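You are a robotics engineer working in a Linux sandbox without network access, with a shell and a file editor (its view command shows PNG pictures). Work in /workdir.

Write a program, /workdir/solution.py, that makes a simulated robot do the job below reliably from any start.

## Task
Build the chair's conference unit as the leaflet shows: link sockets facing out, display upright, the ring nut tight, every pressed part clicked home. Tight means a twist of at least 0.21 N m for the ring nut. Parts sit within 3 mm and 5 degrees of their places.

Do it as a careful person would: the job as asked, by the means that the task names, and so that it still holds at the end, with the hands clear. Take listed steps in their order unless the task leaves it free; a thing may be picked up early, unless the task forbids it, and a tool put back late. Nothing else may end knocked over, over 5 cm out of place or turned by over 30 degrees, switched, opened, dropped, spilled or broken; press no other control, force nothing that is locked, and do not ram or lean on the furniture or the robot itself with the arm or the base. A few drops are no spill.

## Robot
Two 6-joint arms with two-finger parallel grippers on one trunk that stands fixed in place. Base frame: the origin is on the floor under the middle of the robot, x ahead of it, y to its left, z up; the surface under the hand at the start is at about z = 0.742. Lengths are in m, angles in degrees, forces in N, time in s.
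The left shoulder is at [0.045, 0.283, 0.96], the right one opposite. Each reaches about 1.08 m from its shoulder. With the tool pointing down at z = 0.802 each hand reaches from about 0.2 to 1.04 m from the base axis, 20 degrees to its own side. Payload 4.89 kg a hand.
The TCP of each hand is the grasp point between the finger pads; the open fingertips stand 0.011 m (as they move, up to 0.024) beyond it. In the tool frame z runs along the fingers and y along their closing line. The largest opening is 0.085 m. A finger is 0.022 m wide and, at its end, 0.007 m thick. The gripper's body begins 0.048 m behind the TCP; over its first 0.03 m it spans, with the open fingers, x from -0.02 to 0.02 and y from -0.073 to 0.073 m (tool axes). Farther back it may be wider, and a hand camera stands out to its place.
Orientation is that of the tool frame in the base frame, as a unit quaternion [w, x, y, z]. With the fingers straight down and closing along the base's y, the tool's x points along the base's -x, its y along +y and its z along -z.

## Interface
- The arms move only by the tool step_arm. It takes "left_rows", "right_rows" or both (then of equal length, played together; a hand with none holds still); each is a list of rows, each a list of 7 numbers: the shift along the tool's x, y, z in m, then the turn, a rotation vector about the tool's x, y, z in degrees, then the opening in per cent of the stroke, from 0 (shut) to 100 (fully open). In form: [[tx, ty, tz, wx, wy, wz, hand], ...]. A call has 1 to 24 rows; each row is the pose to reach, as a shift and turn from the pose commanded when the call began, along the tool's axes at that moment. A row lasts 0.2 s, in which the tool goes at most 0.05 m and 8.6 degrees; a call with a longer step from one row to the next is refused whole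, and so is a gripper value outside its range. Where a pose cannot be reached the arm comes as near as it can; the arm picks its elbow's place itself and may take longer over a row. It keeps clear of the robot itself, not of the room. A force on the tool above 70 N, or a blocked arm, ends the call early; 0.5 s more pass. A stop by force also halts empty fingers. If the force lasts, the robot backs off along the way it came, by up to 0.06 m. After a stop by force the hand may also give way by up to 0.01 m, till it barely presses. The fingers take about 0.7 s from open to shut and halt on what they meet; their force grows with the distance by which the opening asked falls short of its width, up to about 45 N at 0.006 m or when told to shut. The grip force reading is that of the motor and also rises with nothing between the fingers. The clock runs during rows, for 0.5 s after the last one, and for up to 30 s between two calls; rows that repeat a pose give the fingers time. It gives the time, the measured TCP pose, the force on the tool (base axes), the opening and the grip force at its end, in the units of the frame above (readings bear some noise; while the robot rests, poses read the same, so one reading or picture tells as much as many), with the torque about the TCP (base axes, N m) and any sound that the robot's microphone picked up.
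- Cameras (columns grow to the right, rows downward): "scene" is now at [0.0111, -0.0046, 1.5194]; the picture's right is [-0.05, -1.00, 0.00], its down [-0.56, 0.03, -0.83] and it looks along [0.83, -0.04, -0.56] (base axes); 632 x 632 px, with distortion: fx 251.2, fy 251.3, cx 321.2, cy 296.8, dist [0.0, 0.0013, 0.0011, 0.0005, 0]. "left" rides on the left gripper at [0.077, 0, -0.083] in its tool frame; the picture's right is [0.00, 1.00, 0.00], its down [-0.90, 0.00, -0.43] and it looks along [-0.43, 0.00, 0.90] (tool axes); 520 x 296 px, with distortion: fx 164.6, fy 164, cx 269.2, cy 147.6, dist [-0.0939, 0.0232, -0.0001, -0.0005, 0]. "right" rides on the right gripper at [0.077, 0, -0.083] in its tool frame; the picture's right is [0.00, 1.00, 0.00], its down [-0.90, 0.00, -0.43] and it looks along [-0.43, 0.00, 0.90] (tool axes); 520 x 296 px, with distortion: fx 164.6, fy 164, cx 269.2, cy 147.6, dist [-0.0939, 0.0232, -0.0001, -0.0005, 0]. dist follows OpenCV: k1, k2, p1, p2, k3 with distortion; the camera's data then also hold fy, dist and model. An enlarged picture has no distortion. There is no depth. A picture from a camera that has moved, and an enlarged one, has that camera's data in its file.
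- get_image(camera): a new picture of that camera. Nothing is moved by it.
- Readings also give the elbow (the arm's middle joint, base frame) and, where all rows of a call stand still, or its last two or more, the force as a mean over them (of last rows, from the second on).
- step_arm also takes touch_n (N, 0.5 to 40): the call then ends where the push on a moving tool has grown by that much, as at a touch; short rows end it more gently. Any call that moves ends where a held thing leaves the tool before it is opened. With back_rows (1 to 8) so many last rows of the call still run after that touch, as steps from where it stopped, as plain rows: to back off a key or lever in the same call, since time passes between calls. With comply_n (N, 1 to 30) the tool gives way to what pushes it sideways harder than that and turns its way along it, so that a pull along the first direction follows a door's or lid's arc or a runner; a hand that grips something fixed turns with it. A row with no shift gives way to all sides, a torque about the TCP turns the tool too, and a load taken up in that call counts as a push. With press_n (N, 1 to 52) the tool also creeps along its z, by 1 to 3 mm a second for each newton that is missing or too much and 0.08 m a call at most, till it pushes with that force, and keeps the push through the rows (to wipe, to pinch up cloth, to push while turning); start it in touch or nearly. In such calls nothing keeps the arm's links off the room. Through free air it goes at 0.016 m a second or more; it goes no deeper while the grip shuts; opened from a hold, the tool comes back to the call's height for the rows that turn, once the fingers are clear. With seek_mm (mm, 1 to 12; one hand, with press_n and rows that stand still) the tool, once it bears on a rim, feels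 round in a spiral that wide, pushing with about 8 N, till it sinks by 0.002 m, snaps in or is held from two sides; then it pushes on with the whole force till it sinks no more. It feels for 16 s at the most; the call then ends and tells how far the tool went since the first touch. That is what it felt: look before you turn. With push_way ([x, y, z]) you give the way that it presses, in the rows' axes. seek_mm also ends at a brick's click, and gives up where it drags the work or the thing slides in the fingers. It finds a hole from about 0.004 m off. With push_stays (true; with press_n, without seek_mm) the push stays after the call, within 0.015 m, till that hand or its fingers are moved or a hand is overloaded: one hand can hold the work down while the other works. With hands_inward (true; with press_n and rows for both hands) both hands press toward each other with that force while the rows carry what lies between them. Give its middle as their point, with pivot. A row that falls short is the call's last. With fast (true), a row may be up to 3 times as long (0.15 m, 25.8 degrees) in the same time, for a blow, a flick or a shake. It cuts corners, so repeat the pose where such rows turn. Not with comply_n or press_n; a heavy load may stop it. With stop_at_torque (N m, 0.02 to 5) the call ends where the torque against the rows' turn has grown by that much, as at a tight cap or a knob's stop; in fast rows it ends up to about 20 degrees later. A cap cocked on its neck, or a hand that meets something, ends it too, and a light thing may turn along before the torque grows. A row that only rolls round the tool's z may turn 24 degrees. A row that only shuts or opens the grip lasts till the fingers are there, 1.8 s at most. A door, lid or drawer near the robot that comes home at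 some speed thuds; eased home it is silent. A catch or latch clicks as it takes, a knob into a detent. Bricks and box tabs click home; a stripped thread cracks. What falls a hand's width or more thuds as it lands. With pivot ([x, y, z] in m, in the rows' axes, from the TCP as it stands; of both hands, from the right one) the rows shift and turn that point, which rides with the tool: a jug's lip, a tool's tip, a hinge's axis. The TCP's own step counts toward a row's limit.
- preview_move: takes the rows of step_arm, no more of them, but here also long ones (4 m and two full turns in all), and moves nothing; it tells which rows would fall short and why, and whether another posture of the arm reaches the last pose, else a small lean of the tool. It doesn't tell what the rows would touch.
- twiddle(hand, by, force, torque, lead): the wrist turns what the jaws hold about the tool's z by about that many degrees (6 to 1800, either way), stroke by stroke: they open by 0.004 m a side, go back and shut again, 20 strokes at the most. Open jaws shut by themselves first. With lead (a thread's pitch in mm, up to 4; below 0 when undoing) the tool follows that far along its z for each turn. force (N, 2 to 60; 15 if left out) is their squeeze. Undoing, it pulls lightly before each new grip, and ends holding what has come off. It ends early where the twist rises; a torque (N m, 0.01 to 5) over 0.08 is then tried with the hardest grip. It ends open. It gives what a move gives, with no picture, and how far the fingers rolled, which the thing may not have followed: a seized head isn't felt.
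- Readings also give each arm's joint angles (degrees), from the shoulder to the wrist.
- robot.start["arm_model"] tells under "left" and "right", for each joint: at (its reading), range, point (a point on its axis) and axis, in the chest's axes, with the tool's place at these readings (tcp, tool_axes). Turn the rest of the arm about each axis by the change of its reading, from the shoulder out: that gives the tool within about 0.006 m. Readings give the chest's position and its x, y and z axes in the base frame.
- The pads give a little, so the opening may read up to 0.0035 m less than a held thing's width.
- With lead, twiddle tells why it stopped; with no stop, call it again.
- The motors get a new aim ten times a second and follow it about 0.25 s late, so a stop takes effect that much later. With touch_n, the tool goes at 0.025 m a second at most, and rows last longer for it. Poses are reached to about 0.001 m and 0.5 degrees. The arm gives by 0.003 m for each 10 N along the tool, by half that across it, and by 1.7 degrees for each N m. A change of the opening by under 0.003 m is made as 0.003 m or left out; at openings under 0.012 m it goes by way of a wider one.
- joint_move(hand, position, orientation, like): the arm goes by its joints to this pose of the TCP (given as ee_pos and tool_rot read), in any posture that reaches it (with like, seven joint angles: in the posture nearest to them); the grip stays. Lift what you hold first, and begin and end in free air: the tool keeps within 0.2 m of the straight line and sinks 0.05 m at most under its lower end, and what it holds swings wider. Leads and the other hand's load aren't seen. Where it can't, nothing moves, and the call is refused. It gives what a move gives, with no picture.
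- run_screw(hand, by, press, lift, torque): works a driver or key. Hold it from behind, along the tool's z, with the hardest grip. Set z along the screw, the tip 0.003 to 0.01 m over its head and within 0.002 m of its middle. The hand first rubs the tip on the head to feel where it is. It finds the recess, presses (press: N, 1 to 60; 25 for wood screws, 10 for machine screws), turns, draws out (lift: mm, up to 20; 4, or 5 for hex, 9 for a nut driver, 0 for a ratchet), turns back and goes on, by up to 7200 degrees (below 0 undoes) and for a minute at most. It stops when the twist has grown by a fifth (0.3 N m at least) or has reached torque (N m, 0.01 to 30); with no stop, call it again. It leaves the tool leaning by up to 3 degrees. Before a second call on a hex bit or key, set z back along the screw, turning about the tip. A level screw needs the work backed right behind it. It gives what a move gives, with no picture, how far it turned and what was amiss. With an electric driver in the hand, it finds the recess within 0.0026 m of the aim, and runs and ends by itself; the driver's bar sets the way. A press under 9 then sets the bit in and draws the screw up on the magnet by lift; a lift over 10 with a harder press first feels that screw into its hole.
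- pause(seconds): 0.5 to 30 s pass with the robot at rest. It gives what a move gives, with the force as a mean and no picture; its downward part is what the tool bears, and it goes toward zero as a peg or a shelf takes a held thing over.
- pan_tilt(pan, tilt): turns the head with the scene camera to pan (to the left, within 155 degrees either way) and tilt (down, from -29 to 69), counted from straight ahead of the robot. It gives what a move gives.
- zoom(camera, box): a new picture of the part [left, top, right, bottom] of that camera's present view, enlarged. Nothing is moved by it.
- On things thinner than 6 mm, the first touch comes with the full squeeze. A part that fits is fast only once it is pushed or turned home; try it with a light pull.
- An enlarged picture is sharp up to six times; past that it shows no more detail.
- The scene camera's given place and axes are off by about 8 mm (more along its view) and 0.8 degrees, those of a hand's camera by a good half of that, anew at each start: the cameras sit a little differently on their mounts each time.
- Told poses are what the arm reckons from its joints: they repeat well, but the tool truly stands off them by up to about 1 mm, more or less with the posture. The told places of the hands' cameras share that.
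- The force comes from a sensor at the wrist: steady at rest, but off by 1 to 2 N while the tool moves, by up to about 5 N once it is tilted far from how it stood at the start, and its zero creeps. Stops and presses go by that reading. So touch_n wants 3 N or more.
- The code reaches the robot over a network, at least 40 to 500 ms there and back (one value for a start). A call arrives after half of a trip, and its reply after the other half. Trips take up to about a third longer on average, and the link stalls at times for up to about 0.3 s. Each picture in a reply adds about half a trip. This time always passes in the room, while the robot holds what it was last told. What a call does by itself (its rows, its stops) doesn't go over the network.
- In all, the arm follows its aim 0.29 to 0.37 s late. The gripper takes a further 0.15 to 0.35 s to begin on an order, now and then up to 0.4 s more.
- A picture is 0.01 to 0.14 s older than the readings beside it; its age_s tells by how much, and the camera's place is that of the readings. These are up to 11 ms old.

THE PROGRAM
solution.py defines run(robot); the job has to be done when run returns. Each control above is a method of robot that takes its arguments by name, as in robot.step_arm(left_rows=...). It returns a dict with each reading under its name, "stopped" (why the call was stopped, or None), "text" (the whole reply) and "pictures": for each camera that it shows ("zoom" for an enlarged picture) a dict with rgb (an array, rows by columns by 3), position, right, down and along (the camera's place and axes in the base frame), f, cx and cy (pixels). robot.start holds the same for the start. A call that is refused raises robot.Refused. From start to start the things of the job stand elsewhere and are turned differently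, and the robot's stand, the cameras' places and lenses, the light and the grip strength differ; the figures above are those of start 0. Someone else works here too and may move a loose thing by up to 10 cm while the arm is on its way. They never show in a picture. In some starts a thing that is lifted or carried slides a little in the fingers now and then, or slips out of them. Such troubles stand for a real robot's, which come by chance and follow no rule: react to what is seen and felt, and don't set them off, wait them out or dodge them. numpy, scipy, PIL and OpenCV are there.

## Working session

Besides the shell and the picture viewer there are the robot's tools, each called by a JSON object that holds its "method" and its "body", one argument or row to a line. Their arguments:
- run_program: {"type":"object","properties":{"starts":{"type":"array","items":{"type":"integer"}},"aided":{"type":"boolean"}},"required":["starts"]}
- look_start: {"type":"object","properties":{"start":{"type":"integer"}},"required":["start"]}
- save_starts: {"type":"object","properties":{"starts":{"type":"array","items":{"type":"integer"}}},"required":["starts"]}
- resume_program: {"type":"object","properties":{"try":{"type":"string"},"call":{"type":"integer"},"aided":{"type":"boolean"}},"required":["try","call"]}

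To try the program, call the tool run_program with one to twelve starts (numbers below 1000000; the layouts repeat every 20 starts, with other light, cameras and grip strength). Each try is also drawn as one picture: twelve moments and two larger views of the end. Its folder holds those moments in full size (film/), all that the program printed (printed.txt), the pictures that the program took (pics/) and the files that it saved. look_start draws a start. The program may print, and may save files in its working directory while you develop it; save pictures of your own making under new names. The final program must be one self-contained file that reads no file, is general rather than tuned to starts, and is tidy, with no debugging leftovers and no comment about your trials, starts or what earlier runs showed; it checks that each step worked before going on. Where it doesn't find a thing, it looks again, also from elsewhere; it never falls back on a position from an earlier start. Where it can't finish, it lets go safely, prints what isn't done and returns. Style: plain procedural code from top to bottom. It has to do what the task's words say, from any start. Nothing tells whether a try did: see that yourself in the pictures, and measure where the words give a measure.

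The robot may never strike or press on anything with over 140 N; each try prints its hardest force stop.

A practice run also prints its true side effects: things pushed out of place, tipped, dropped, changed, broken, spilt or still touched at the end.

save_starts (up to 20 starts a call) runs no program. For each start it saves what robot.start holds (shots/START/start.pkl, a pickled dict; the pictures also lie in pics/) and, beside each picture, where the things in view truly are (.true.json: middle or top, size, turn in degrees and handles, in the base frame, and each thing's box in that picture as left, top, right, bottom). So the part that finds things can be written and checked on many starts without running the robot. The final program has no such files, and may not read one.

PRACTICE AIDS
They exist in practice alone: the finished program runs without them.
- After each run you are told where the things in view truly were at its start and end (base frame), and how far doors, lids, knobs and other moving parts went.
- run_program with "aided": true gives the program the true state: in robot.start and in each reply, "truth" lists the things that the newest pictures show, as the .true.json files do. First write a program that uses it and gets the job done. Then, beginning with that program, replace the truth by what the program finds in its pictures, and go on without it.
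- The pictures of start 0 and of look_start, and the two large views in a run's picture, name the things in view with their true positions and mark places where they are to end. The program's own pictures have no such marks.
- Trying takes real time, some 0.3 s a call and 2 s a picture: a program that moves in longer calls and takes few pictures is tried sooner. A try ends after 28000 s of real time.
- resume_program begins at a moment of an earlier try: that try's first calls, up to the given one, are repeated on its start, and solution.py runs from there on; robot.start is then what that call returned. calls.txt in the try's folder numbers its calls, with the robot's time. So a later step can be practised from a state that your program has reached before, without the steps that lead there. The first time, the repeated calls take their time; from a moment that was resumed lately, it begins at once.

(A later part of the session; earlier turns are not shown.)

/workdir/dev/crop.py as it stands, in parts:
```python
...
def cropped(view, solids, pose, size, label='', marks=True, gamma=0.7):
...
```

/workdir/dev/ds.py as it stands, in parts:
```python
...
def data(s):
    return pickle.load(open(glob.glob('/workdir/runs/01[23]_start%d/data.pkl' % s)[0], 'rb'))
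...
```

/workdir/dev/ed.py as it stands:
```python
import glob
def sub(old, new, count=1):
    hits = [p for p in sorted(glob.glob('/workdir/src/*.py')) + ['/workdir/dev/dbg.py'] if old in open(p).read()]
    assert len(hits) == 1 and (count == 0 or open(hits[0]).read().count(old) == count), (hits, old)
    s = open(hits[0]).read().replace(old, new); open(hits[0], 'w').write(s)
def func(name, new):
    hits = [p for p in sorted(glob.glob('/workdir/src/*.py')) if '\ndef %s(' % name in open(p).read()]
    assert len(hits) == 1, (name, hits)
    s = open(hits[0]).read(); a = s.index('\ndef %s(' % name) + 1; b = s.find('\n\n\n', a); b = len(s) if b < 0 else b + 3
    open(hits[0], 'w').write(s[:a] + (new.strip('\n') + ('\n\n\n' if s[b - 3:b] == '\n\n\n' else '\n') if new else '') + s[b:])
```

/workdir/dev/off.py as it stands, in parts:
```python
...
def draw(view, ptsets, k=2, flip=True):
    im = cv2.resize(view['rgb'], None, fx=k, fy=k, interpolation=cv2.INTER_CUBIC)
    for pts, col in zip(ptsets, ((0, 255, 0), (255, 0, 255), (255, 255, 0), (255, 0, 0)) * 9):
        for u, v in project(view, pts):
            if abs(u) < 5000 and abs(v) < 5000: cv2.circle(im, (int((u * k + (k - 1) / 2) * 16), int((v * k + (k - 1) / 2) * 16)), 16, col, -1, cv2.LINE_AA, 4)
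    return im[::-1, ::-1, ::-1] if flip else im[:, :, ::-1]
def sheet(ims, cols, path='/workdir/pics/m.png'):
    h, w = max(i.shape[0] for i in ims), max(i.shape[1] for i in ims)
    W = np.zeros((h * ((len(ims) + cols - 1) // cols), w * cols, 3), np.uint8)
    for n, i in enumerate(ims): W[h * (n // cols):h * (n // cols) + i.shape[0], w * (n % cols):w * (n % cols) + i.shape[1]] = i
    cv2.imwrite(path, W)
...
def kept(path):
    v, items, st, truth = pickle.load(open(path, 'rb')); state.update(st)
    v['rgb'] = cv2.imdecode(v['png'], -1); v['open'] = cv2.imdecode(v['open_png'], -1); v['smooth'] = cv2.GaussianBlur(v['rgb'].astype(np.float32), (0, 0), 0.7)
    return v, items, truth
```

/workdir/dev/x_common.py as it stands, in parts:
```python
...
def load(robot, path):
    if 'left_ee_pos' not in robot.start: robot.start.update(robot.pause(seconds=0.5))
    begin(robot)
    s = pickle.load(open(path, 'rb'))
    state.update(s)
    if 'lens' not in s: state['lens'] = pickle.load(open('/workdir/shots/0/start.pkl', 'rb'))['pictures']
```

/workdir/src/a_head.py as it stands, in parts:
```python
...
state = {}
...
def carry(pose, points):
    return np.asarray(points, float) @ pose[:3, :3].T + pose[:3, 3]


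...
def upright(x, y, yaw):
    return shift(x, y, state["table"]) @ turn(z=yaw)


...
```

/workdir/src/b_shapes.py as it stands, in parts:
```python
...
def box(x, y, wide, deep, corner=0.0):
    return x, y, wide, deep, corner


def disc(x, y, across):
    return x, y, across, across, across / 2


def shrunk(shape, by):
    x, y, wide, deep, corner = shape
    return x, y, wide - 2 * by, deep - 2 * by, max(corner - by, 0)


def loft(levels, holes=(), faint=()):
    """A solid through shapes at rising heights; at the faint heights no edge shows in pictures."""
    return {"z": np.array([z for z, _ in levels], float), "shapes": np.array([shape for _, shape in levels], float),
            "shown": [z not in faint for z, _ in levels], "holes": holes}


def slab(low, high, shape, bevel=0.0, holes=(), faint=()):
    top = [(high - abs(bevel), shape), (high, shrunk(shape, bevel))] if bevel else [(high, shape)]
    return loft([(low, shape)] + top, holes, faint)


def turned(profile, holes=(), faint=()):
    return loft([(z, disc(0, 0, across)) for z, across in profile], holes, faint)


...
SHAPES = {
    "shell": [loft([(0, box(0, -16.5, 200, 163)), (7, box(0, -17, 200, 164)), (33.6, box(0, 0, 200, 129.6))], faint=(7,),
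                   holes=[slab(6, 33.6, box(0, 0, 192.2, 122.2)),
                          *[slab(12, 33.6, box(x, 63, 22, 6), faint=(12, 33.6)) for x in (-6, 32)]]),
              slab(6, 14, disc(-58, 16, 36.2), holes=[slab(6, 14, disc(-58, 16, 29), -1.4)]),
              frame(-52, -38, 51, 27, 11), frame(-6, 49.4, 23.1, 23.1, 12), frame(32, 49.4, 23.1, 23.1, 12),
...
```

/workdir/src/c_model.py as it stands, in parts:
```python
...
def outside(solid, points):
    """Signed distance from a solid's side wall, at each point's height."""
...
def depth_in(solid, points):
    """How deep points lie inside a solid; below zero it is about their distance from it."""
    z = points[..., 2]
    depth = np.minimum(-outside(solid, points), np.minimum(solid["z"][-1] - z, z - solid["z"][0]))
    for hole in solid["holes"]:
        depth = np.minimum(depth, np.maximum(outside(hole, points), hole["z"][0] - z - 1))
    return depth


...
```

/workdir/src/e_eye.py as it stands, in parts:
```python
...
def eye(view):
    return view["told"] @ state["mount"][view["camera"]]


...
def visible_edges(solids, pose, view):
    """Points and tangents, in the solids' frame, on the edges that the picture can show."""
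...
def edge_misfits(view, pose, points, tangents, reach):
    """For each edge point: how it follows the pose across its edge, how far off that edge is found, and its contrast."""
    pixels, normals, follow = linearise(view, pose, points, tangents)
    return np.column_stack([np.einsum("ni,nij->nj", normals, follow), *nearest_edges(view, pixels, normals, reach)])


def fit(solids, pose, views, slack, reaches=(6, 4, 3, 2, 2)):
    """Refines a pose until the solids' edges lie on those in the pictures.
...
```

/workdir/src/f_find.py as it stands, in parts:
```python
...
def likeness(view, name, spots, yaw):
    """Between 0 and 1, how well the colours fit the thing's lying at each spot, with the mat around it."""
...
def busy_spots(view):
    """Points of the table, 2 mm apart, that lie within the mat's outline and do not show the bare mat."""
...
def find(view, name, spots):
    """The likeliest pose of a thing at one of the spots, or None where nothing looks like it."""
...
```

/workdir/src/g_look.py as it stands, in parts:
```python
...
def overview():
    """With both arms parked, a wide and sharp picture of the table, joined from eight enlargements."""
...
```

```bash
cd /workdir && for s in 80 81 85; do echo "== $s"; grep "===\|INSPECT\|lies\|TROUBLE\|SLIP" runs/018_start$s/log.txt | cut -c1-200; done
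```

```text
== 80
  41   84.1 === topple driver
  67  137.0 lies [(0, 0.15), (65, 0.61), (180, 0.2)]
  67  137.0 INSPECT driver [ 630.  -255.   764.2] 65.27 0.61 [([0.625, -0.251, 0.761], 66)]
  67  137.0 === topple driver
  91  191.0 lies [(0, 0.18), (65, 0.22), (180, 0.59)]
  91  191.0 INSPECT driver [ 630.   -255.    768.58] 179.83 0.59 [([0.641, -0.254, 0.757], 180)]
  91  191.0 === right driver
 108  221.6 lies [(0, 0.21), (65, 0.22), (180, 0.46)]
 108  221.6 INSPECT driver [ 640.33 -254.07  753.35] 179.87 0.46 [([0.641, -0.254, 0.757], 180)]
 118  248.8 lies [(0, 0.35), (65, 0.27), (180, 0.26)]
 118  248.8 INSPECT driver [1350.68  609.09  753.35] 0.10 0.35 [([0.641, -0.254, 0.757], 180)]
 134  290.4 lies [(0, 0.17), (65, 0.24), (180, 0.51)]
 134  290.4 INSPECT driver [ 642.21 -254.98  753.35] 179.63 0.51 [([0.641, -0.254, 0.757], 180)]
 160  347.3 lies [(0, 0.25), (65, 0.73), (180, 0.22)]
 160  347.3 INSPECT driver [ 615.   -330.    768.64] 65.22 0.73 [([0.629, -0.33, 0.761], 66)]
 184  399.9 lies [(0, 0.85), (65, 0.34), (180, 0.19)]
 184  399.9 INSPECT driver [ 615.   -330.    762.43] 0.04 0.85 [([0.621, -0.329, 0.757], 0)]
 193  410.1 === topple knob
 221  469.1 lies [(0, 0.35), (90, 0.71), (180, 0.32)]
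 221  469.1 INSPECT knob [ 690.   -255.    754.79] 90.07 0.71 [([0.691, -0.254, 0.752], 90)]
 221  469.1 === topple knob
 249  525.5 lies [(0, 0.59), (90, 0.35), (180, 0.79)]
 249  525.5 INSPECT knob [ 615.   -240.    752.76] 179.92 0.79 [([0.616, -0.239, 0.749], 180)]
 249  525.5 === right knob
 267  555.3 lies [(0, 0.56), (90, 0.37), (180, 0.72)]
 267  555.3 INSPECT knob [ 617.5  -240.1   750.85] 179.94 0.72 [([0.616, -0.239, 0.749], 180)]
 297  620.9 lies [(0, 0.38), (90, 0.74), (180, 0.44)]
 297  620.9 INSPECT knob [720.   135.   754.57] 89.67 0.74 [([0.717, 0.135, 0.752], 90)]
 327  685.1 lies [(0, 0.78), (90, 0.35), (180, 0.65)]
 327  685.1 INSPECT knob [ 795.   -150.    752.71] 0.14 0.78 [([0.792, -0.149, 0.75], 0)]
 337  694.5 === topple ballast
 343  715.5 SLIP [ 970.2 -170.   850.8] stopped in row 4 (right hand): the held thing left the tool; the commanded pose is now the measured one 37.60
 343  715.5 TROUBLE the right arm was stopped: stopped in row 4 (right hand): the held thing left the tool; the commanded pose is now the measured one
== 81
  39   73.4 === topple socket 1
  39   73.4 TROUBLE no way to topple
  40   73.4 === right socket 1
  58  103.7 lies [(0, 0.61), (90, 0.28), (90, 0.38), (90, 0.26), (90, 0.35), (180, 0.48)]
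  58  103.7 INSPECT socket 1 [ 931.96 -252.1   752.66] 0.11 0.61 [([0.983, -0.183, 0.752], 0), ([0.935, -0.251, 0.752], 0)]
  68  129.9 === topple red key
  70  139.4 TROUBLE the red key is not where it was seen
  72  140.8 === right red key
  89  163.6 lies [(0, 0.55), (90, 0.32), (90, 0.27), (180, 0.61)]
  89  163.6 INSPECT red key [ 646.22 -217.11  748.51] 179.90 0.61 [([0.651, -0.217, 0.748], 0)]
 117  231.1 lies [(0, 0.34), (90, 0.65), (90, 0.25), (180, 0.35)]
 117  231.1 INSPECT red key [660.   -75.   752.36] 90.08 0.65 [([0.658, -0.076, 0.751], 90)]
 144  296.6 lies [(0, 0.45), (90, 0.34), (90, 0.33), (180, 0.7)]
 144  296.6 INSPECT red key [660.   -75.   751.49] 179.87 0.70 [([0.657, -0.076, 0.748], 180)]
 172  364.8 lies [(0, 0.29), (90, 0.73), (90, 0.33), (180, 0.3)]
 172  364.8 INSPECT red key [ 645.   -300.    752.38] 90.11 0.73 [([0.647, -0.3, 0.751], 90)]
 199  431.1 lies [(0, 0.46), (90, 0.32), (90, 0.27), (180, 0.73)]
 199  431.1 INSPECT red key [660.   -75.   751.49] 179.89 0.73 [([0.657, -0.075, 0.748], 180)]
 209  455.4 === topple nut
 236  507.9 lies [(0, 0.22), (90, 0.54)]
 236  507.9 INSPECT nut [ 630.  -300.   757.4] 90.13 0.54 [([0.63, -0.298, 0.756], 90)]
 236  507.9 === right nut
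 254  535.8 lies [(0, 0.25), (90, 0.55)]
 254  535.8 INSPECT nut [ 629.58 -300.36  747.51] 90.01 0.55 [([0.63, -0.298, 0.756], 90)]
 282  588.3 lies [(0, 0.46), (90, 0.23)]
 282  588.3 INSPECT nut [ 720.   -255.    753.84] 0.01 0.46 [([0.716, -0.255, 0.747], 0)]
 300  632.9 lies [(0, 0.59), (90, 0.21)]
 300  632.9 INSPECT nut [ 718.47 -255.14  752.51] 0.06 0.59 [([0.716, -0.255, 0.747], 0)]
== 85
  40   78.8 === topple grille
  65  129.5 lies [(0, 0.2), (90, 0.59), (180, 0.2)]
  65  129.5 INSPECT grille [ 645.   -270.    769.34] 89.77 0.59 [([0.647, -0.27, 0.77], 90)]
  65  129.5 === topple grille
  89  185.2 lies [(0, 0.48), (90, 0.18), (180, 0.59)]
  89  185.2 INSPECT grille [ 645.   -270.    755.08] 179.53 0.59 [([0.647, -0.27, 0.749], 180)]
  89  185.2 === right grille
 106  220.0 lies [(0, 0.18), (90, 0.27), (180, 0.28)]
 106  220.0 INSPECT grille [1280.    741.47  752.14] 179.90 0.28 [([0.647, -0.27, 0.749], 180)]
 114  247.5 lies [(0, 0.46), (90, 0.22), (180, 0.6)]
 114  247.5 INSPECT grille [ 645.85 -271.58  752.14] 179.65 0.60 [([0.647, -0.27, 0.749], 180)]
 138  304.1 lies [(0, 0.24), (90, 0.27), (180, 0.21)]
 138  304.1 INSPECT grille [ 630.   -360.    769.67] 89.96 0.27 [([0.666, -0.356, 0.749], 0)]
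 147  333.7 lies [(0, 0.17), (90, 0.25), (180, 0.26)]
 147  333.7 INSPECT grille [1280.    741.47  752.14] 179.96 0.26 [([0.666, -0.356, 0.749], 0)]
 155  361.5 lies [(0, 0.09), (90, 0.07), (180, 0.05)]
 155  361.5 INSPECT grille [ 645.85 -271.58  752.14] 0.02 0.09 [([0.666, -0.356, 0.749], 0)]
 162  387.5 lies [(0, 0.06), (90, 0.14), (180, 0.07)]
 162  387.5 INSPECT grille [500.06 805.65 752.14] 89.95 0.14 [([0.666, -0.356, 0.749], 0)]
 174  428.3 lies [(0, 0.93), (90, 0.24), (179, 0.57)]
 174  428.3 INSPECT grille [ 665.81 -358.27  752.14] 0.37 0.93 [([0.666, -0.356, 0.749], 0)]
 183  443.0 === topple foam
 188  461.3 SLIP [ 820.9 -298.7  770.5] stopped in row 2 (right hand): the held thing left the tool; the commanded pose is now the measured one 22.50
 210  497.6 lies [(0, 0.17), (90, 0.75), (180, 0.14)]
 210  497.6 INSPECT foam [ 645.   -270.    759.72] 89.98 0.75 []
 210  497.6 === topple foam
 236  549.7 lies [(0, 0.25), (90, 0.29), (180, 0.21)]
 236  549.7 INSPECT foam [ 645.   -270.    762.74] 90.03 0.29 []
 245  574.4 lies [(0, 0.32), (90, 0.29), (180, 0.25)]
 245  574.4 INSPECT foam [1279.89  741.3   752.14] 0.06 0.32 []
 254  595.7 lies [(0, 0.12), (90, 0.14), (180, 0.15)]
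 254  595.7 INSPECT foam [492.36 793.6  752.14] 179.90 0.15 []
 269  634.8 lies [(0, 0.25), (90, 0.3), (180, 0.26)]
 269  634.8 INSPECT foam [ 629.67 -270.08  752.14] 89.99 0.30 []
 273  650.2 TROUBLE the foam was not found
 274  650.2 === right foam
 289  672.6 lies [(0, 0.26), (90, 0.34), (180, 0.24)]
 289  672.6 INSPECT foam [ 646.44 -274.54  763.14] 90.08 0.34 []
 298  697.3 lies [(0, 0.27), (90, 0.34), (180, 0.24)]
 298  697.3 INSPECT foam [1287.41  745.84  752.14] 89.89 0.34 []
 308  720.0 lies [(0, 0.38), (90, 0.41), (180, 0.41)]
 308  720.0 INSPECT foam [1240.54  718.32  752.14] 90.12 0.41 []
 317  741.2 lies [(0, 0.18), (90, 0.15), (180, 0.17)]
 317  741.2 INSPECT foam [498.03 799.19 752.14] 0.03 0.18 []
 332  780.3 lies [(0, 0.22), (90, 0.29), (180, 0.26)]
 332  780.3 INSPECT foam [ 629.9  -270.26  752.14] 90.00 0.29 []
 336  795.6 TROUBLE the foam was not found
 346  800.3 === topple blue key
 374  857.4 lies [(0, 0.27), (90, 0.75), (90, 0.47), (180, 0.21)]
 374  857.4 INSPECT blue key [645.  270.  752.3] 89.90 0.75 [([0.647, 0.27, 0.751], 90)]
 374  857.4 === topple blue key
 401  915.8 lies [(0, 0.36), (90, 0.43), (90, 0.33), (180, 0.65)]
 401  915.8 INSPECT blue key [645.   345.   749.99] 179.86 0.65 [([0.646, 0.345, 0.748], 180)]
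 401  915.8 === right blue key
 419  951.9 lies [(0, 0.36), (90, 0.39), (90, 0.34), (180, 0.79)]
 419  951.9 INSPECT blue key [645.92 345.75 748.14] 179.83 0.79 [([0.646, 0.345, 0.748], 180)]
 449 1020.2 lies [(0, 0.29), (90, 0.77), (90, 0.45), (180, 0.32)]
 449 1020.2 INSPECT blue key [ 765.   -120.    752.14] 90.07 0.77 [([0.764, -0.119, 0.751], 90)]
 476 1079.1 lies [(0, 0.9), (90, 0.31), (90, 0.32), (180, 0.87)]
 476 1079.1 INSPECT blue key [ 765.   -210.    751.12] 0.10 0.90 [([0.761, -0.21, 0.748], 0)]
```

```bash
cd /workdir && cat dev/crop.py dev/off.py; ls runs/018_start81/v_*redkey* runs/018_start85/v_*blue* runs/018_start85/v_*foam* | xargs -n1 basename | tr '\n' ' '
```

```text
# crop.py cols size files: crops round the item; green = edge found, red = not
exec(open('/workdir/dev/off.py').read())
def cropped(view, solids, pose, size, label='', marks=True, gamma=0.7):
    px = project(view, carry(pose, hull_points(solids))); c = (px.min(0) + px.max(0)) / 2; h = np.ptp(px, axis=0).max() * 0.7; k = size / 2 / h
    sg = -1 if view['camera'] != 'scene' else 1
    M = np.array([[sg * k, 0, size / 2 - sg * k * c[0]], [0, sg * k, size / 2 - sg * k * c[1]]])
    im = cv2.warpAffine((255 * (view['rgb'][:, :, ::-1] / 255.) ** gamma).astype(np.uint8), M, (size, size), flags=cv2.INTER_CUBIC)
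    pts, tan = visible_edges(solids, pose, view)
    if marks and len(pts) > 2:
        pix, nrm, _ = linearise(view, pose, pts, tan); d, cc = nearest_edges(view, pix, nrm, 2)
        for p, ok in zip(pix @ M[:, :2].T + M[:, 2], (np.abs(d) < 1.2) & (cc > 0)): cv2.circle(im, (int(p[0] * 16), int(p[1] * 16)), 14, (0, 255, 0) if ok else (0, 0, 255), -1, cv2.LINE_AA, 4)
    cv2.putText(im, label, (3, 12), 0, 0.42, (0, 255, 255), 1); return im
if __name__ == '__main__' and sys.argv[0].endswith('crop.py'):
    ims = []
    for path in sys.argv[3:]:
        view, items, truth = kept(path); ims.append(cropped(view, *items[0], int(sys.argv[2]), path.split('start')[-1][:-4]))
    sheet(ims, int(sys.argv[1]))
# offline helpers
import json, pickle, glob, sys
exec(''.join(open(n).read() for n in sorted(glob.glob('/workdir/src/[a-z]_*.py'))))
np.set_printoptions(precision=2, suppress=True, linewidth=200)
def loadview(path, camera):
    j = json.load(open(path.replace('.png', '.json')))
    j['rgb'] = cv2.imread(path)[:, :, ::-1].copy()
    return mkview(j, camera)
def mkview(j, camera): return view_of(camera, j)
def log(*a): pass
def draw(view, ptsets, k=2, flip=True):
    im = cv2.resize(view['rgb'], None, fx=k, fy=k, interpolation=cv2.INTER_CUBIC)
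    for pts, col in zip(ptsets, ((0, 255, 0), (255, 0, 255), (255, 255, 0), (255, 0, 0)) * 9):
        for u, v in project(view, pts):
            if abs(u) < 5000 and abs(v) < 5000: cv2.circle(im, (int((u * k + (k - 1) / 2) * 16), int((v * k + (k - 1) / 2) * 16)), 16, col, -1, cv2.LINE_AA, 4)
    return im[::-1, ::-1, ::-1] if flip else im[:, :, ::-1]
def sheet(ims, cols, path='/workdir/pics/m.png'):
    h, w = max(i.shape[0] for i in ims), max(i.shape[1] for i in ims)
    W = np.zeros((h * ((len(ims) + cols - 1) // cols), w * cols, 3), np.uint8)
    for n, i in enumerate(ims): W[h * (n // cols):h * (n // cols) + i.shape[0], w * (n % cols):w * (n % cols) + i.shape[1]] = i
    cv2.imwrite(path, W)
def survey():
    P = pickle.load(open('/workdir/runs/005_start0/pics.pkl', 'rb'))
    state.update(pickle.load(open('/workdir/runs/006_start0/state_222.pkl', 'rb')))
    return P
def levels_fit(solids, pose, views, slack, reach=(4, 3, 2, 2), give=0.7):
    """per level dz and dr"""
    import copy
    solids = copy.deepcopy(solids)
    pieces = [(p, i) for s in solids for p in (s, *s['holes']) for i in range(len(p['z']))]
    total = np.zeros(6 + 3 * len(pieces) + 3 * len(views))
    for rc in reach:
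        R, D, C = [], [], []
        for vi, v in enumerate(views):
            pts, tan = visible_edges(solids, pose, v)
            if len(pts) < 5: continue
            pix, nrm, bp, bc = linearise(v, pose, pts, tan)
            d, c = nearest_edges(v, pix, nrm, rc)
            row = np.einsum('ni,nij->nj', nrm, bp)
            ex = np.zeros((len(pts), 3 * len(pieces)))
            for k, (p, i) in enumerate(pieces):
                o = outside(p, pts)
                on = (np.abs(o) < 0.05) & (pts[:, 2] >= p['z'][0] - .01) & (pts[:, 2] <= p['z'][-1] + .01)
                w = np.interp(pts[:, 2], p['z'], np.eye(len(p['z']))[i]) * on
                n = np.c_[(outside(p, pts + [.01, 0, 0]) - o) / .01, (outside(p, pts + [0, .01, 0]) - o) / .01]
                sh = p['shapes'][i]; rnd = max(sh[2], sh[3]) < 2 * sh[4] + .01
                ex[:, 3 * k] = w * row[:, 2]
                if rnd: ex[:, 3 * k + 1] = w * (n * row[:, :2]).sum(1) / 2
                else:
                    ex[:, 3 * k + 1] = w * np.sign(pts[:, 0] - sh[0]) * row[:, 0] / 2; ex[:, 3 * k + 2] = w * np.sign(pts[:, 1] - sh[1]) * row[:, 1] / 2
            ev = np.zeros((len(pts), 3 * len(views))); ev[:, 3 * vi:3 * vi + 3] = np.einsum('ni,nij->nj', nrm, bc)[:, :3]
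            R.append(np.c_[row, ex, ev]); D.append(d); C.append(c)
        R, D, C = np.vstack(R), np.concatenate(D), np.concatenate(C)
        ch = robust_step(R, D, C, rc, total, np.r_[np.maximum(slack, 1e-4), np.full(3 * len(pieces), give), np.full(3 * len(views), 1.5)])
        for vi, v in enumerate(views): v['told'] = v['told'] @ shift(*ch[6 + 3 * len(pieces) + 3 * vi:][:3])
        total += ch; pose = pose @ twist(ch[:6])
        for k, (p, i) in enumerate(pieces):
            sh = p['shapes'][i]; rnd = max(sh[2], sh[3]) < 2 * sh[4] + .01
            dz, a, b = ch[6 + 3 * k:9 + 3 * k]; p['z'][i] += dz
            sh += [0, 0, a, a, a / 2] if rnd else [0, 0, a, b, 0]
    last = None
    for k, (p, i) in enumerate(pieces):
        if p is not last: print('\n   ', p['shapes'][0, :2], end=' ')
        last = p
        print('(%.1f: %.1f %.1f n%d)' % (p['z'][i], *p['shapes'][i, 2:4], ((np.abs(R[:, 7 + 3 * k]) + np.abs(R[:, 8 + 3 * k]) > 0) & (np.abs(D) < 1.2)).sum()), end=' ')
    print('\n    share', np.mean((np.abs(D) < 1.2) & (C > 0)), pose[:3, 3], yaw_of(pose))
    return solids, pose
def show(solids, pose, views, k=1.2, gamma=0.7):
    return [draw(dict(v, rgb=(255 * (v['rgb'] / 255.) ** gamma).astype(np.uint8)), [carry(pose, visible_edges(solids, pose, v)[0])], k, v['camera'] != 'scene') for v in views]

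def overlay(*a): pass
def kept(path):
    v, items, st, truth = pickle.load(open(path, 'rb')); state.update(st)
    v['rgb'] = cv2.imdecode(v['png'], -1); v['open'] = cv2.imdecode(v['open_png'], -1); v['smooth'] = cv2.GaussianBlur(v['rgb'].astype(np.float32), (0, 0), 0.7)
    return v, items, truth
v_0070_takeredkey.pkl v_0089_ins0redkey.pkl v_0089_ins1redkey.pkl v_0089_ins2redkey.pkl v_0117_ins0redkey.pkl v_0117_ins1redkey.pkl v_0117_ins2redkey.pkl v_0144_ins0redkey.pkl v_0144_ins1redkey.pkl v_0144_ins2redkey.pkl v_0172_ins0redkey.pkl v_0172_ins1redkey.pkl v_0172_ins2redkey.pkl v_0199_ins0redkey.pkl v_0199_ins1redkey.pkl v_0199_ins2redkey.pkl v_0185_takefoam.pkl v_0210_ins0foam.pkl v_0210_ins1foam.pkl v_0210_ins2foam.pkl v_0236_ins0foam.pkl v_0236_ins1foam.pkl v_0236_ins2foam.pkl v_0245_ins0foam.pkl v_0245_ins1foam.pkl v_0245_ins2foam.pkl v_0254_ins0foam.pkl v_0254_ins1foam.pkl v_0254_ins2foam.pkl v_0269_ins0foam.pkl v_0269_ins1foam.pkl v_0269_ins2foam.pkl v_0289_ins0foam.pkl v_0289_ins1foam.pkl v_0289_ins2foam.pkl v_0298_ins0foam.pkl v_0298_ins1foam.pkl v_0298_ins2foam.pkl v_0308_ins0foam.pkl v_0308_ins1foam.pkl v_0308_ins2foam.pkl v_0317_ins0foam.pkl v_0317_ins1foam.pkl v_0317_ins2foam.pkl v_0332_ins0foam.pkl v_0332_ins1foam.pkl v_0332_ins2foam.pkl v_0349_takebluekey.pkl v_0374_ins0bluekey.pkl v_0374_ins1bluekey.pkl v_0374_ins2bluekey.pkl v_0401_ins0bluekey.pkl v_0401_ins1bluekey.pkl v_0401_ins2bluekey.pkl v_0419_ins0bluekey.pkl v_0419_ins1bluekey.pkl v_0419_ins2bluekey.pkl v_0449_ins0bluekey.pkl v_0449_ins1bluekey.pkl v_0449_ins2bluekey.pkl v_0476_ins0bluekey.pkl v_0476_ins1bluekey.pkl v_0476_ins2bluekey.pkl 
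```

```bash
cd /workdir && export OMP_NUM_THREADS=1 OPENBLAS_NUM_THREADS=1 && sed -i 's/int(sys.argv\[2\]), path.split(.start.)\[-1\]\[:-4\]))/int(sys.argv[2]), path.split("start")[-1][:-4], not __import__("os").environ.get("PLAIN")))/' dev/crop.py && a=runs/018_start81; b=runs/018_start85; c=runs/018_start80; PLAIN=1 python3 dev/crop.py 6 250 $a/v_0070_take* $a/v_0089_ins[01]* $a/v_0117_ins[01]* $a/v_0144_ins1* $a/v_0172_ins* $b/v_0374_ins1* $b/v_0401_ins1* $b/v_0476_ins1* $b/v_0210_ins1* $b/v_0236_ins* $b/v_0089_ins1* $b/v_0065_ins1* $c/v_0221_ins1* $c/v_0249_ins1* $c/v_0327_ins1* $c/v_0067_ins1* $c/v_0091_ins1* $c/v_0184_ins1*
```

```text
(no output)
```

View /workdir/pics/m.png

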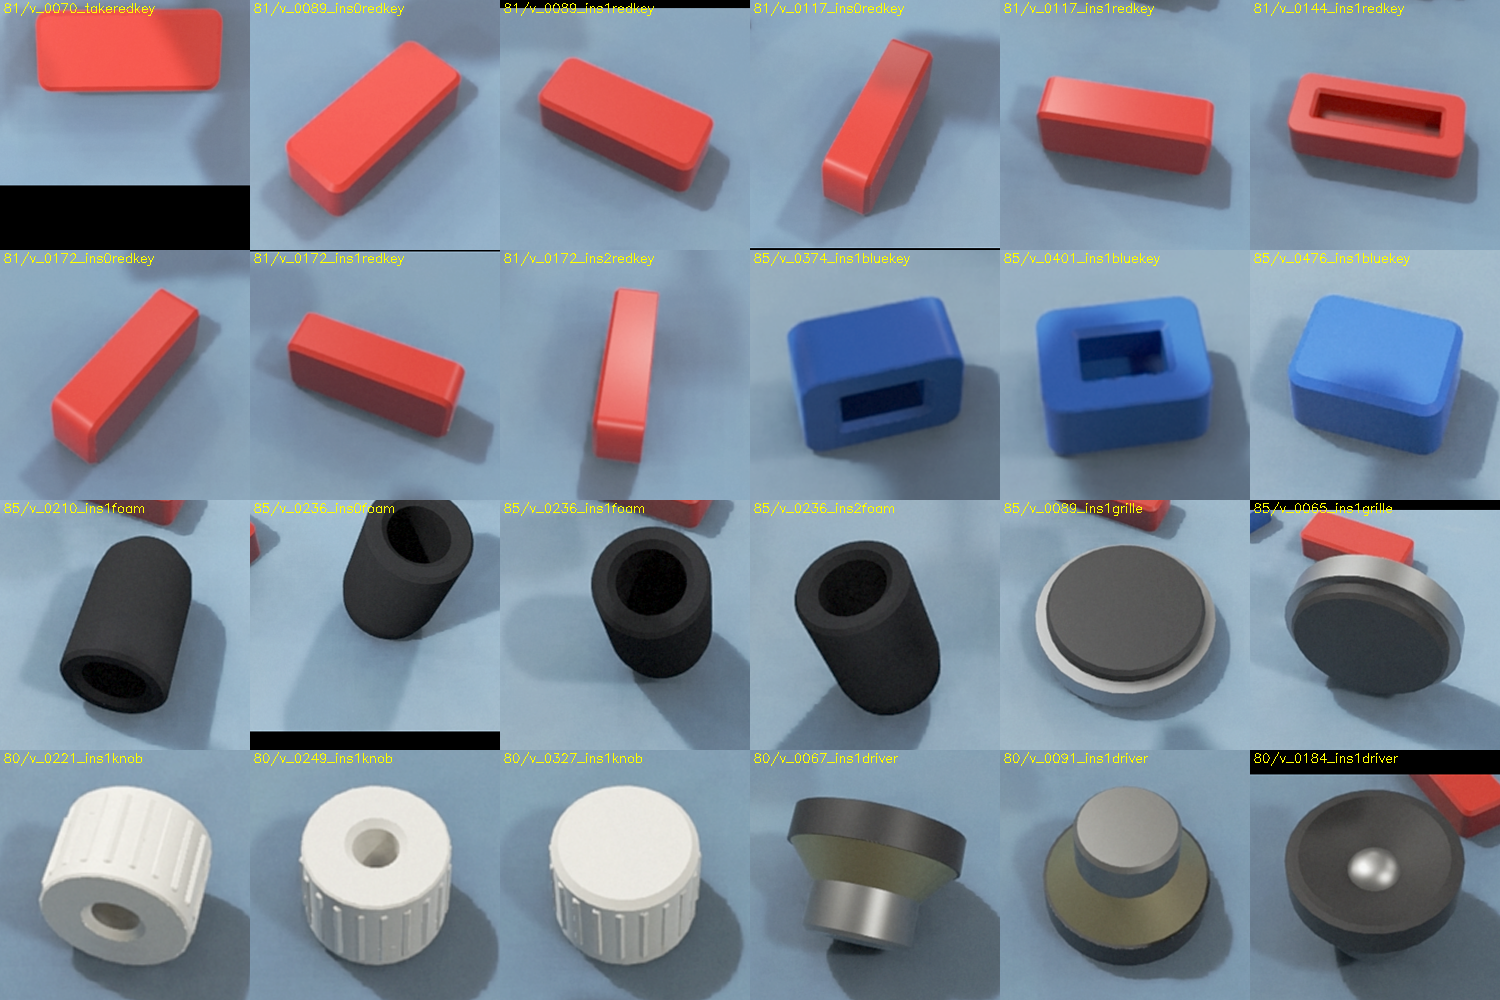

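```bash
cd /workdir && cut -c1-220 runs/018_start82/log.txt | grep -v TRUTH | head -40; cat runs/018_start82/printed.txt | tail -8 | cut -c1-200; ls runs/018_start82/pics | tr '\n' ' '; grep -n "THINGS\|seen " runs/018_start81/log.txt | head -4 | cut -c1-700
```

```text
  13   20.2 cal [ 15.18 -34.86 -18.27  -0.09  -0.47   0.13] 0.84
  15   24.6 cal [-13.96  23.38   9.88   1.74   0.45  -1.61] 0.25
  18   30.0 cal [-4.57 23.13 11.23  1.05 -1.33 -0.97] 0.33
  21   35.5 cal [ 8.7  19.37  2.8  -0.54  0.78 -2.32] 0.28
  24   40.9 cal [-22.16  18.25   1.53  -0.57   0.14  -1.8 ] 0.31
  24   40.9 CAL left [ 0.27  0.71 -1.13 -0.04  0.12  0.05] 0.11 [839.33 132.02 749.24] -100.97
  24   40.9 TROUBLE the views of the shell do not agree
  35   47.6 TROUBLE the shell was not found
  44   47.6 TROUBLE the shell was not found
  53   47.6 TROUBLE the shell was not found
  File "solution.py", line 1671, in run
    persist(get_bearings)
    ~~~~~~~^^^^^^^^^^^^^^
  File "solution.py", line 1559, in persist
    raise Trouble(reason)
<run_path>.Trouble: the shell was not found
000_left.json 000_left.png 000_right.json 000_right.png 000_scene.json 000_scene.png 005_zoom.json 005_zoom.png 006_zoom.json 006_zoom.png 007_zoom.json 007_zoom.png 008_zoom.json 008_zoom.png 009_zoom.json 009_zoom.png 010_zoom.json 010_zoom.png 011_zoom.json 011_zoom.png 012_zoom.json 012_zoom.png 015_zoom.json 015_zoom.png 017_zoom.json 017_zoom.png 021_zoom.json 021_zoom.png 025_zoom.json 025_zoom.png 029_zoom.json 029_zoom.png 030_zoom.json 030_zoom.png 035_zoom.json 035_zoom.png 036_zoom.json 036_zoom.png 037_zoom.json 037_zoom.png 038_zoom.json 038_zoom.png 039_zoom.json 039_zoom.png 040_zoom.json 040_zoom.png 041_zoom.json 041_zoom.png 042_zoom.json 042_zoom.png 043_zoom.json 043_zoom.png 045_zoom.json 045_zoom.png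 046_zoom.json 046_zoom.png 047_zoom.json 047_zoom.png 048_zoom.json 048_zoom.png 049_zoom.json 049_zoom.png 050_zoom.json 050_zoom.png 051_zoom.json 051_zoom.png 052_zoom.json 052_zoom.png 053_zoom.json 053_zoom.png 055_zoom.json 055_zoom.png 056_zoom.json 056_zoom.png 057_zoom.json 057_zoom.png 058_zoom.json 058_zoom.png 059_zoom.json 059_zoom.png 060_zoom.json 060_zoom.png 061_zoom.json 061_zoom.png 062_zoom.json 062_zoom.png 063_zoom.json 063_zoom.png 13:  39   73.4 THINGS missing [] {'shell': (882, 72, -103), 'cover': (1041, 320, -95), 'leaflet': (1085, -79, -92), 'board': (820, 267, -105), 'gooseneck': (720, -68, 6), 'display': (795, 396, -100), 'driver': (905, -354, -89), 'grille': (856, -153, -89), 'foam': (768, -378, -89), 'red key': (646, -217, -100), 'blue key': (732, -201, -65), 'orange key': (800, -141, -89), 'yellow key': (871, -225, -90), 'green key': (790, -64, -89), 'socket 1': (929, -251, -96), 'socket 2': (978, -183, -118), 'ballast': (980, -110, -73), 'knob': (875, -280, -90), 'nut': (887, -82, -89)} [('shell', 1.0, 0.73), ('shell', 0.86, 0.75), ('shell', 0.6, 0.53), ('cover', 1.0, 0.97), ('leaflet', 1.0, 0.74), ('board', 
19:  50   84.5 THINGS missing [] {'shell': (882, 71, -103), 'cover': (1041, 320, -95), 'leaflet': (1085, -80, -92), 'board': (820, 267, -105), 'gooseneck': (720, -68, 7), 'display': (795, 396, -100), 'driver': (905, -354, -90), 'grille': (856, -153, -89), 'foam': (768, -378, -89), 'red key': (646, -217, -100), 'blue key': (732, -201, -64), 'orange key': (800, -141, -89), 'yellow key': (871, -225, -90), 'green key': (790, -64, -89), 'socket 1': (929, -251, -97), 'socket 2': (978, -183, -118), 'ballast': (980, -110, -73), 'knob': (875, -280, -90), 'nut': (887, -82, -89)} [('cover', 1.0, 0.97), ('leaflet', 1.0, 0.75), ('board', 1.0, 0.95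), ('gooseneck', 1.0, 0.87), ('display', 0.88, 0.95), ('dr
23:  68  129.9 THINGS missing [] {'shell': (882, 71, -103), 'cover': (1041, 320, -95), 'leaflet': (1089, -79, -93), 'board': (820, 267, -105), 'gooseneck': (720, -68, 6), 'display': (795, 396, -100), 'driver': (905, -354, -90), 'grille': (856, -153, -89), 'foam': (768, -378, -89), 'red key': (646, -217, -100), 'blue key': (731, -201, -64), 'orange key': (800, -141, -89), 'yellow key': (871, -225, -90), 'green key': (790, -64, -89), 'socket 1': (978, -183, -119), 'socket 2': (929, -251, -96), 'ballast': (980, -110, -73), 'knob': (875, -280, -90), 'nut': (887, -82, -89)} [('cover', 1.0, 0.97), ('leaflet', 1.0, 1.0), ('board', 1.0, 0.95), ('gooseneck', 1.0, 0.86), ('display', 0.89, 0.95), ('dri
26:  70  139.4 seen [ -0.15 -12.76  -0.    -0.    -0.     0.31] 0.22 T[-0.7 17.5 -0.5] top -0.5 yaw 1
```

View /workdir/runs/018_start82/film.png

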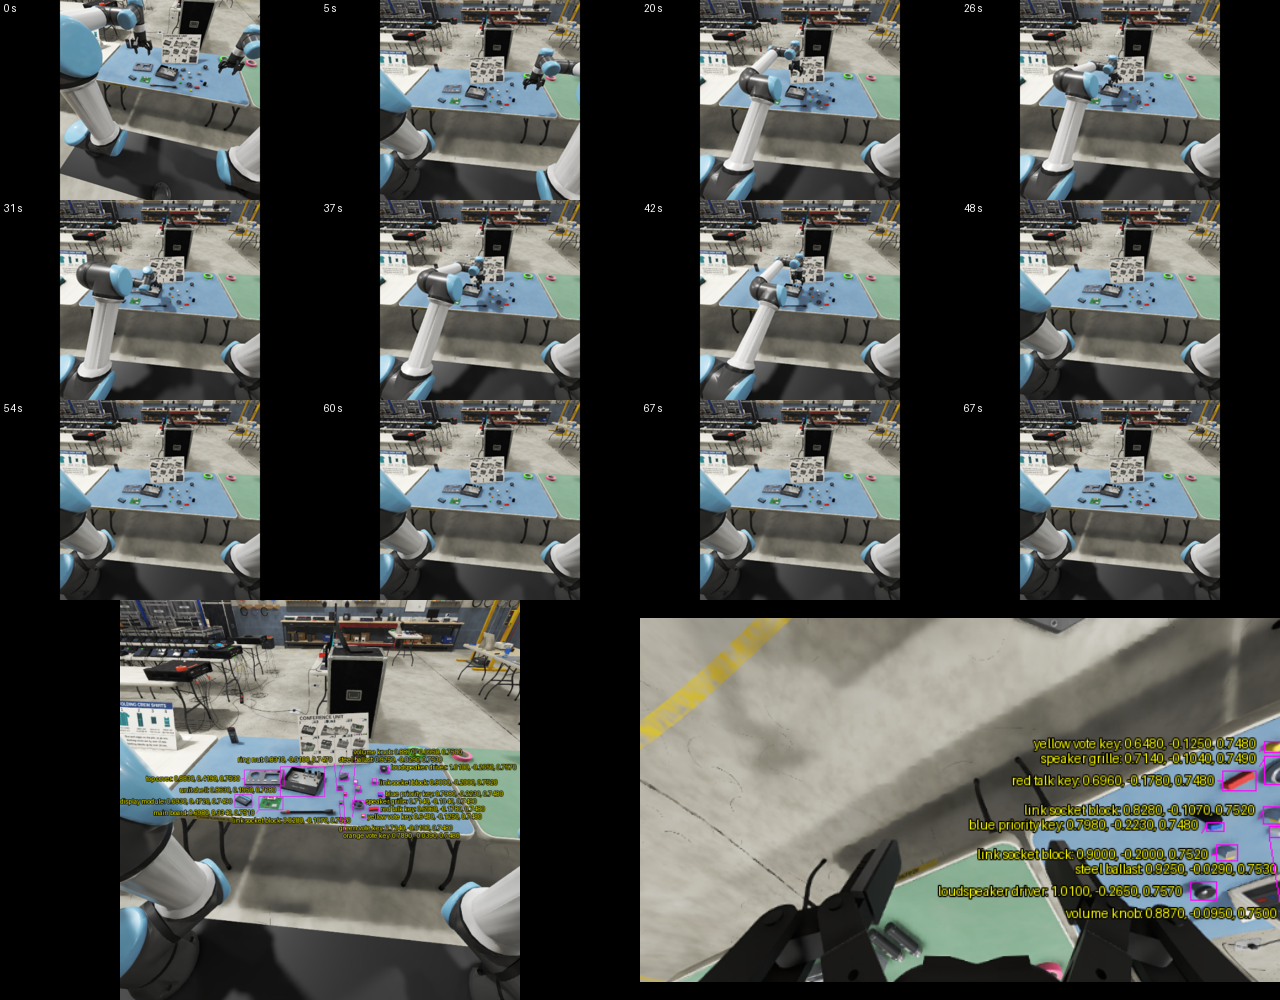

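```bash
cd /workdir && export OMP_NUM_THREADS=1 OPENBLAS_NUM_THREADS=1 && cat dev/show.py; cat > dev/t17.py <<'E'
exec(open('/workdir/dev/off.py').read())
def joined(d, nums):
    tiles = []
    for n in nums:
        j = json.load(open('%s/pics/%03d_zoom.json' % (d, n))); j['rgb'] = cv2.imread('%s/pics/%03d_zoom.png' % (d, n))[:, :, ::-1].copy(); tiles.append(j)
    global enlarged, park
    it = iter(tiles); enlarged = lambda *a: next(it); park = lambda h: None
    j = json.load(open(d + '/pics/000_scene.json')); j['rgb'] = cv2.imread(d + '/pics/000_scene.png'); state['lens'] = {'scene': j}
    return overview()
if __name__ == '__main__':
    state.update(table=742., mount={c: np.eye(4) for c in ('left', 'right', 'scene')}, where={}, built=[])
    v = joined('runs/018_start82', range(35, 43))
    p = find(v, 'shell', busy_spots(v)); print(p, state.get('dbg'))
    spots = busy_spots(v); spots = spots[(spots[:, :2] % 8 == 0).all(axis=1)]
    yaws = np.arange(-180, 180, 3); sc = np.array([likeness(v, 'shell', spots, y) for y in yaws]); i, j = np.unravel_index(sc.argmax(), sc.shape); print(sc.max(), yaws[i], spots[j])
    pose = upright(*spots[j, :2], yaws[i])
    a = draw(v, [carry(pose, visible_edges(SHAPES['shell'], pose, v)[0])], 1, False)
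    v2, items, _ = kept('runs/018_start81/v_0070_takeredkey.pkl'); b = (v2['rgb'] * (0.5 + 0.5 * v2['open'][..., None])).astype(np.uint8)[:, :, ::-1]
    print(a.shape); sheet([a[250:750, 400:1400], b], 1)
E
python3 dev/t17.py
```

```text
# show.py cols files... : draws kept views with overlays into pics/m.png
exec(open('/workdir/dev/off.py').read())
ims = []
for path in sys.argv[2:]:
    view, items, truth = kept(path)
    view['open'][:] = 1 if 'things' in path else view['open']
    im = np.ascontiguousarray(draw(view, [carry(p, visible_edges(s, p, view)[0]) for s, p in items], 1 if 'things' in path or int(sys.argv[1]) > 2 else 1.5, view['camera'] != 'scene'))
    cv2.putText(im, path.split('runs/')[-1][:-4], (4, 14), 0, 0.5, (0, 255, 255), 1); ims.append(im)
sheet(ims, int(sys.argv[1]))
None [('shell', 0.87, 0.47), ('shell', 0.55, 0.35), ('shell', 0.54, 0.35), ('shell', 0.52, 0.29), ('shell', 0.5, 0.31), ('shell', 0.49, 0.34), ('shell', 0.49, 0.14), ('shell', 0.44, 0.16), ('shell', 0.44, 0.05), ('shell', 0.43, 0.17), ('shell', 0.43, 0.45), ('shell', 0.43, 0.15)]
0.8668252080856124 -99 [920. 200. 742.]
(965, 2441, 3)
```

View /workdir/pics/m.png

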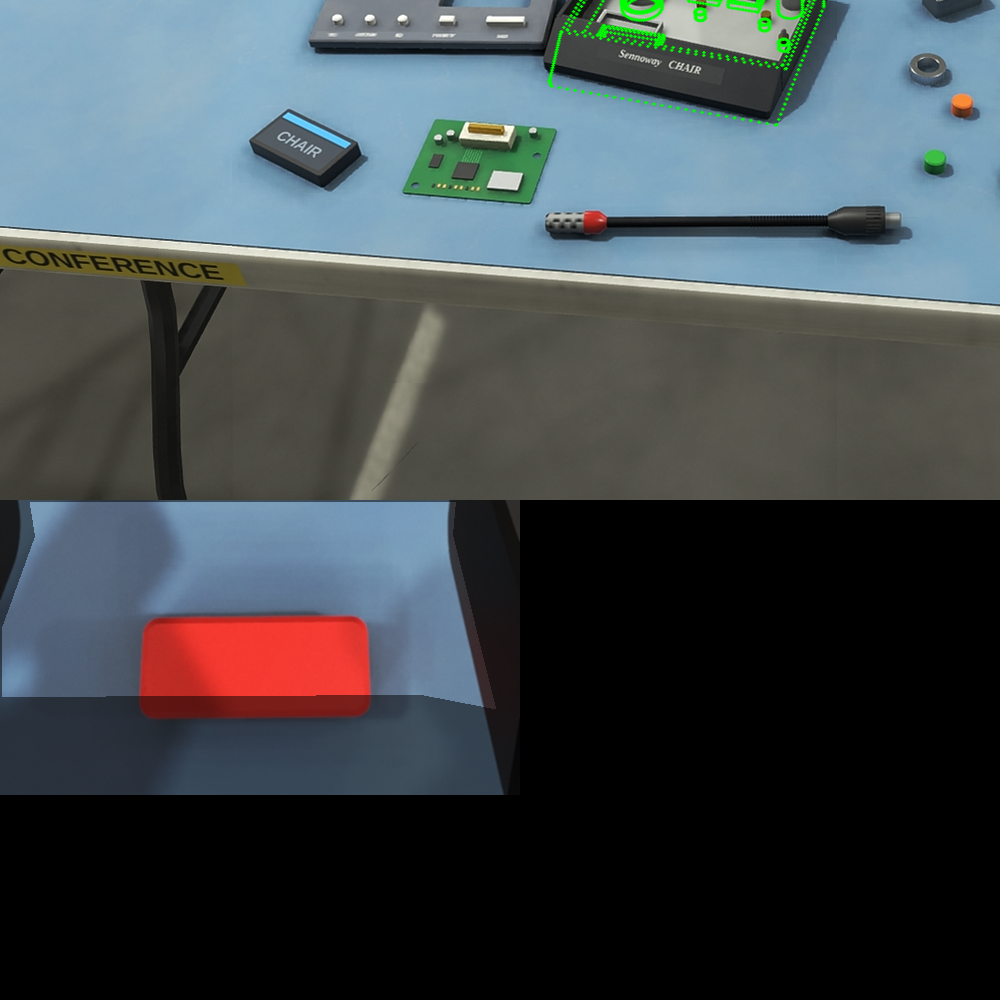

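```bash
cd /workdir && export OMP_NUM_THREADS=1 OPENBLAS_NUM_THREADS=1 && grep -h -A4 "TAKE foam" runs/017*/log.txt | grep shut | cut -c1-60; python3 - <<'E'
exec(open('dev/ed.py').read())
sub('''        depth = np.minimum(depth, np.maximum(outside(hole, points), hole["z"][0] - z - 1))''',
'''        depth = np.minimum(depth, np.maximum(outside(hole, points), np.maximum(hole["z"][0] - z, z - hole["z"][-1]) - 1))''')
E
cat > dev/t18.py <<'E'
exec(open('/workdir/dev/off.py').read())
def load(groups):
    out = []
    for g in groups:
        vs = [kept(p) for p in sorted(glob.glob(g))]
        out.append(([v[0] for v in vs], vs[0][1][0][1], dict(state)))
    return out
def score(make, x, data, upd=False):
    tot = []
    for k, (views, pose, st) in enumerate(data):
        state.update(st); solids = make(*x)
        for v in views: v['screens'] = []
        p, s = fit(solids, pose, views, [2, 2, 1, 1, 1, 2], (3, 2, 2))
        t = np.vstack([edge_misfits(v, p, *visible_edges(solids, p, v), 4) for v in views])
        tot.append((s, np.mean(np.exp(-(t[:, 6] / 1.5) ** 2))))
        if upd: data[k] = (views, p, st)
    return np.array(tot)
def tune(make, x, data):
    x = np.array(x, float); best = score(make, x, data, True)[:, 1].mean()
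    for step in (0.8, 0.4, 0.2):
        for i in range(len(x)):
            for sg in (1, -1):
                while True:
                    y = x.copy(); y[i] += sg * step
                    try: s = score(make, y, data)[:, 1].mean()
                    except Exception as e: s = 0
                    if s > best + 0.001: x, best = y, s
                    else: break
        score(make, x, data, True)
    print(x, score(make, x, data)[:, 0]); return x
exec(open('/workdir/dev/crop.py').read().split("if __name__")[0].split("\n", 2)[2])
def mouth(shape, deep, by=1.2): return loft([(0, shrunk(shape, -by)), (by, shape), (deep, shape)], faint=(deep,))
a, b, c = 'runs/018_start81/', 'runs/018_start85/', 'runs/018_start80/'
jobs = {
 'driver': (lambda m, h, z1, d, z2, b, cd, dd, dz: [turned([(0, m - 2.4), (1.2, m), (h, m), (z1, d), (z2 - b, d), (z2, d - 2 * b)], holes=[turned([(dz, dd), (z2, cd)], faint=(z2,))], faint=(z2,))],
            [26, 12, 21, 45.8, 30, 1.2, 40, 13, 24], [c + 'v_0067_ins*', c + 'v_0091_ins*', c + 'v_0184_ins*', c + 'v_0160_ins*'] + sorted(glob.glob('runs/017*/v_*takedriver.pkl'))[:6]),
 'red': (lambda w, d, by: [slab(0, 12, box(0, 0, 44, 18, 2), 1.2, [mouth(box(0, 0, w, d), 7, by)])], [32.6, 7.6, 1.2], [a + 'v_0144_ins*', a + 'v_0199_ins*']),
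 'blue': (lambda w, d, by: [slab(0, 12, box(0, 0, 24, 18, 2), 1.2, [mouth(box(0, 0, w, d), 7, by)])], [12.6, 7.6, 1.2], [b + 'v_0401_ins*', b + 'v_0419_ins*', b + 'v_0374_ins*']),
 'knob': (lambda w, by: [slab(0, 15, disc(0, 0, 20), 1.1, [mouth(disc(0, 0, w), 9, by)])], [5.8, 1.2], [c + 'v_0249_ins*', c + 'v_0267_ins*', c + 'v_0221_ins*']),
}
ims = []
for n in sys.argv[1:]:
    make, x, groups = jobs[n]; data = load(groups); x = tune(make, x, data)
    for views, pose, st in data[:6]:
        state.update(st); ims.append(cropped(views[len(views) // 2], make(*x), pose, 330, n))
sheet(ims, 4, 'pics/m_%s.png' % sys.argv[1])
E
(timeout 550 python3 dev/t18.py driver & timeout 550 python3 dev/t18.py red blue knob; wait)
```

```text
 473  865.4 shut 23.20 3.10 [-0.09  0.06 -0.58  0.05  0.43  
 459  860.1 shut 22.40 3.20 [ 0.24  0.17 -0.1   0.25 -0.17  
 461  919.5 shut 22.10 2.60 [-0.03 -0.17  0.55 -0.14 -0.22 -
 449  840.9 shut 22.00 3.30 [-0.99  0.17 -0.14  0.06  0.04 -
 452  732.1 shut 22.90 3.40 [-0.65  0.23 -0.08  0.09 -0.04 -
 478 1039.7 shut 22.20 4.60 [-0.78 -0.11 -0.5  -0.02  0.04 -
 580 1246.1 shut 23.20 4.80 [-0.68 -0.44 -0.38  0.18 -0.02  
 604 1297.0 shut 22.70 2.80 [-0.35 -0.36 -0.5   0.08  0.12  
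 454  844.0 shut 21.20 4.20 [ 0.5   0.01 -0.82  0.   -0.   -
[32.6  7.4  1. ] [0.7  0.77]
[12.4  7.4  1. ] [0.8  0.8  0.72]
[6.2 1. ] [0.73 0.66 0.77]
[28.2 11.8 20.6 45.8 30.8  1.2 40.  13.8 23.6] [0.71 0.9  0.91 0.89 0.89 0.84 0.88 0.89 0.86 0.87]
```

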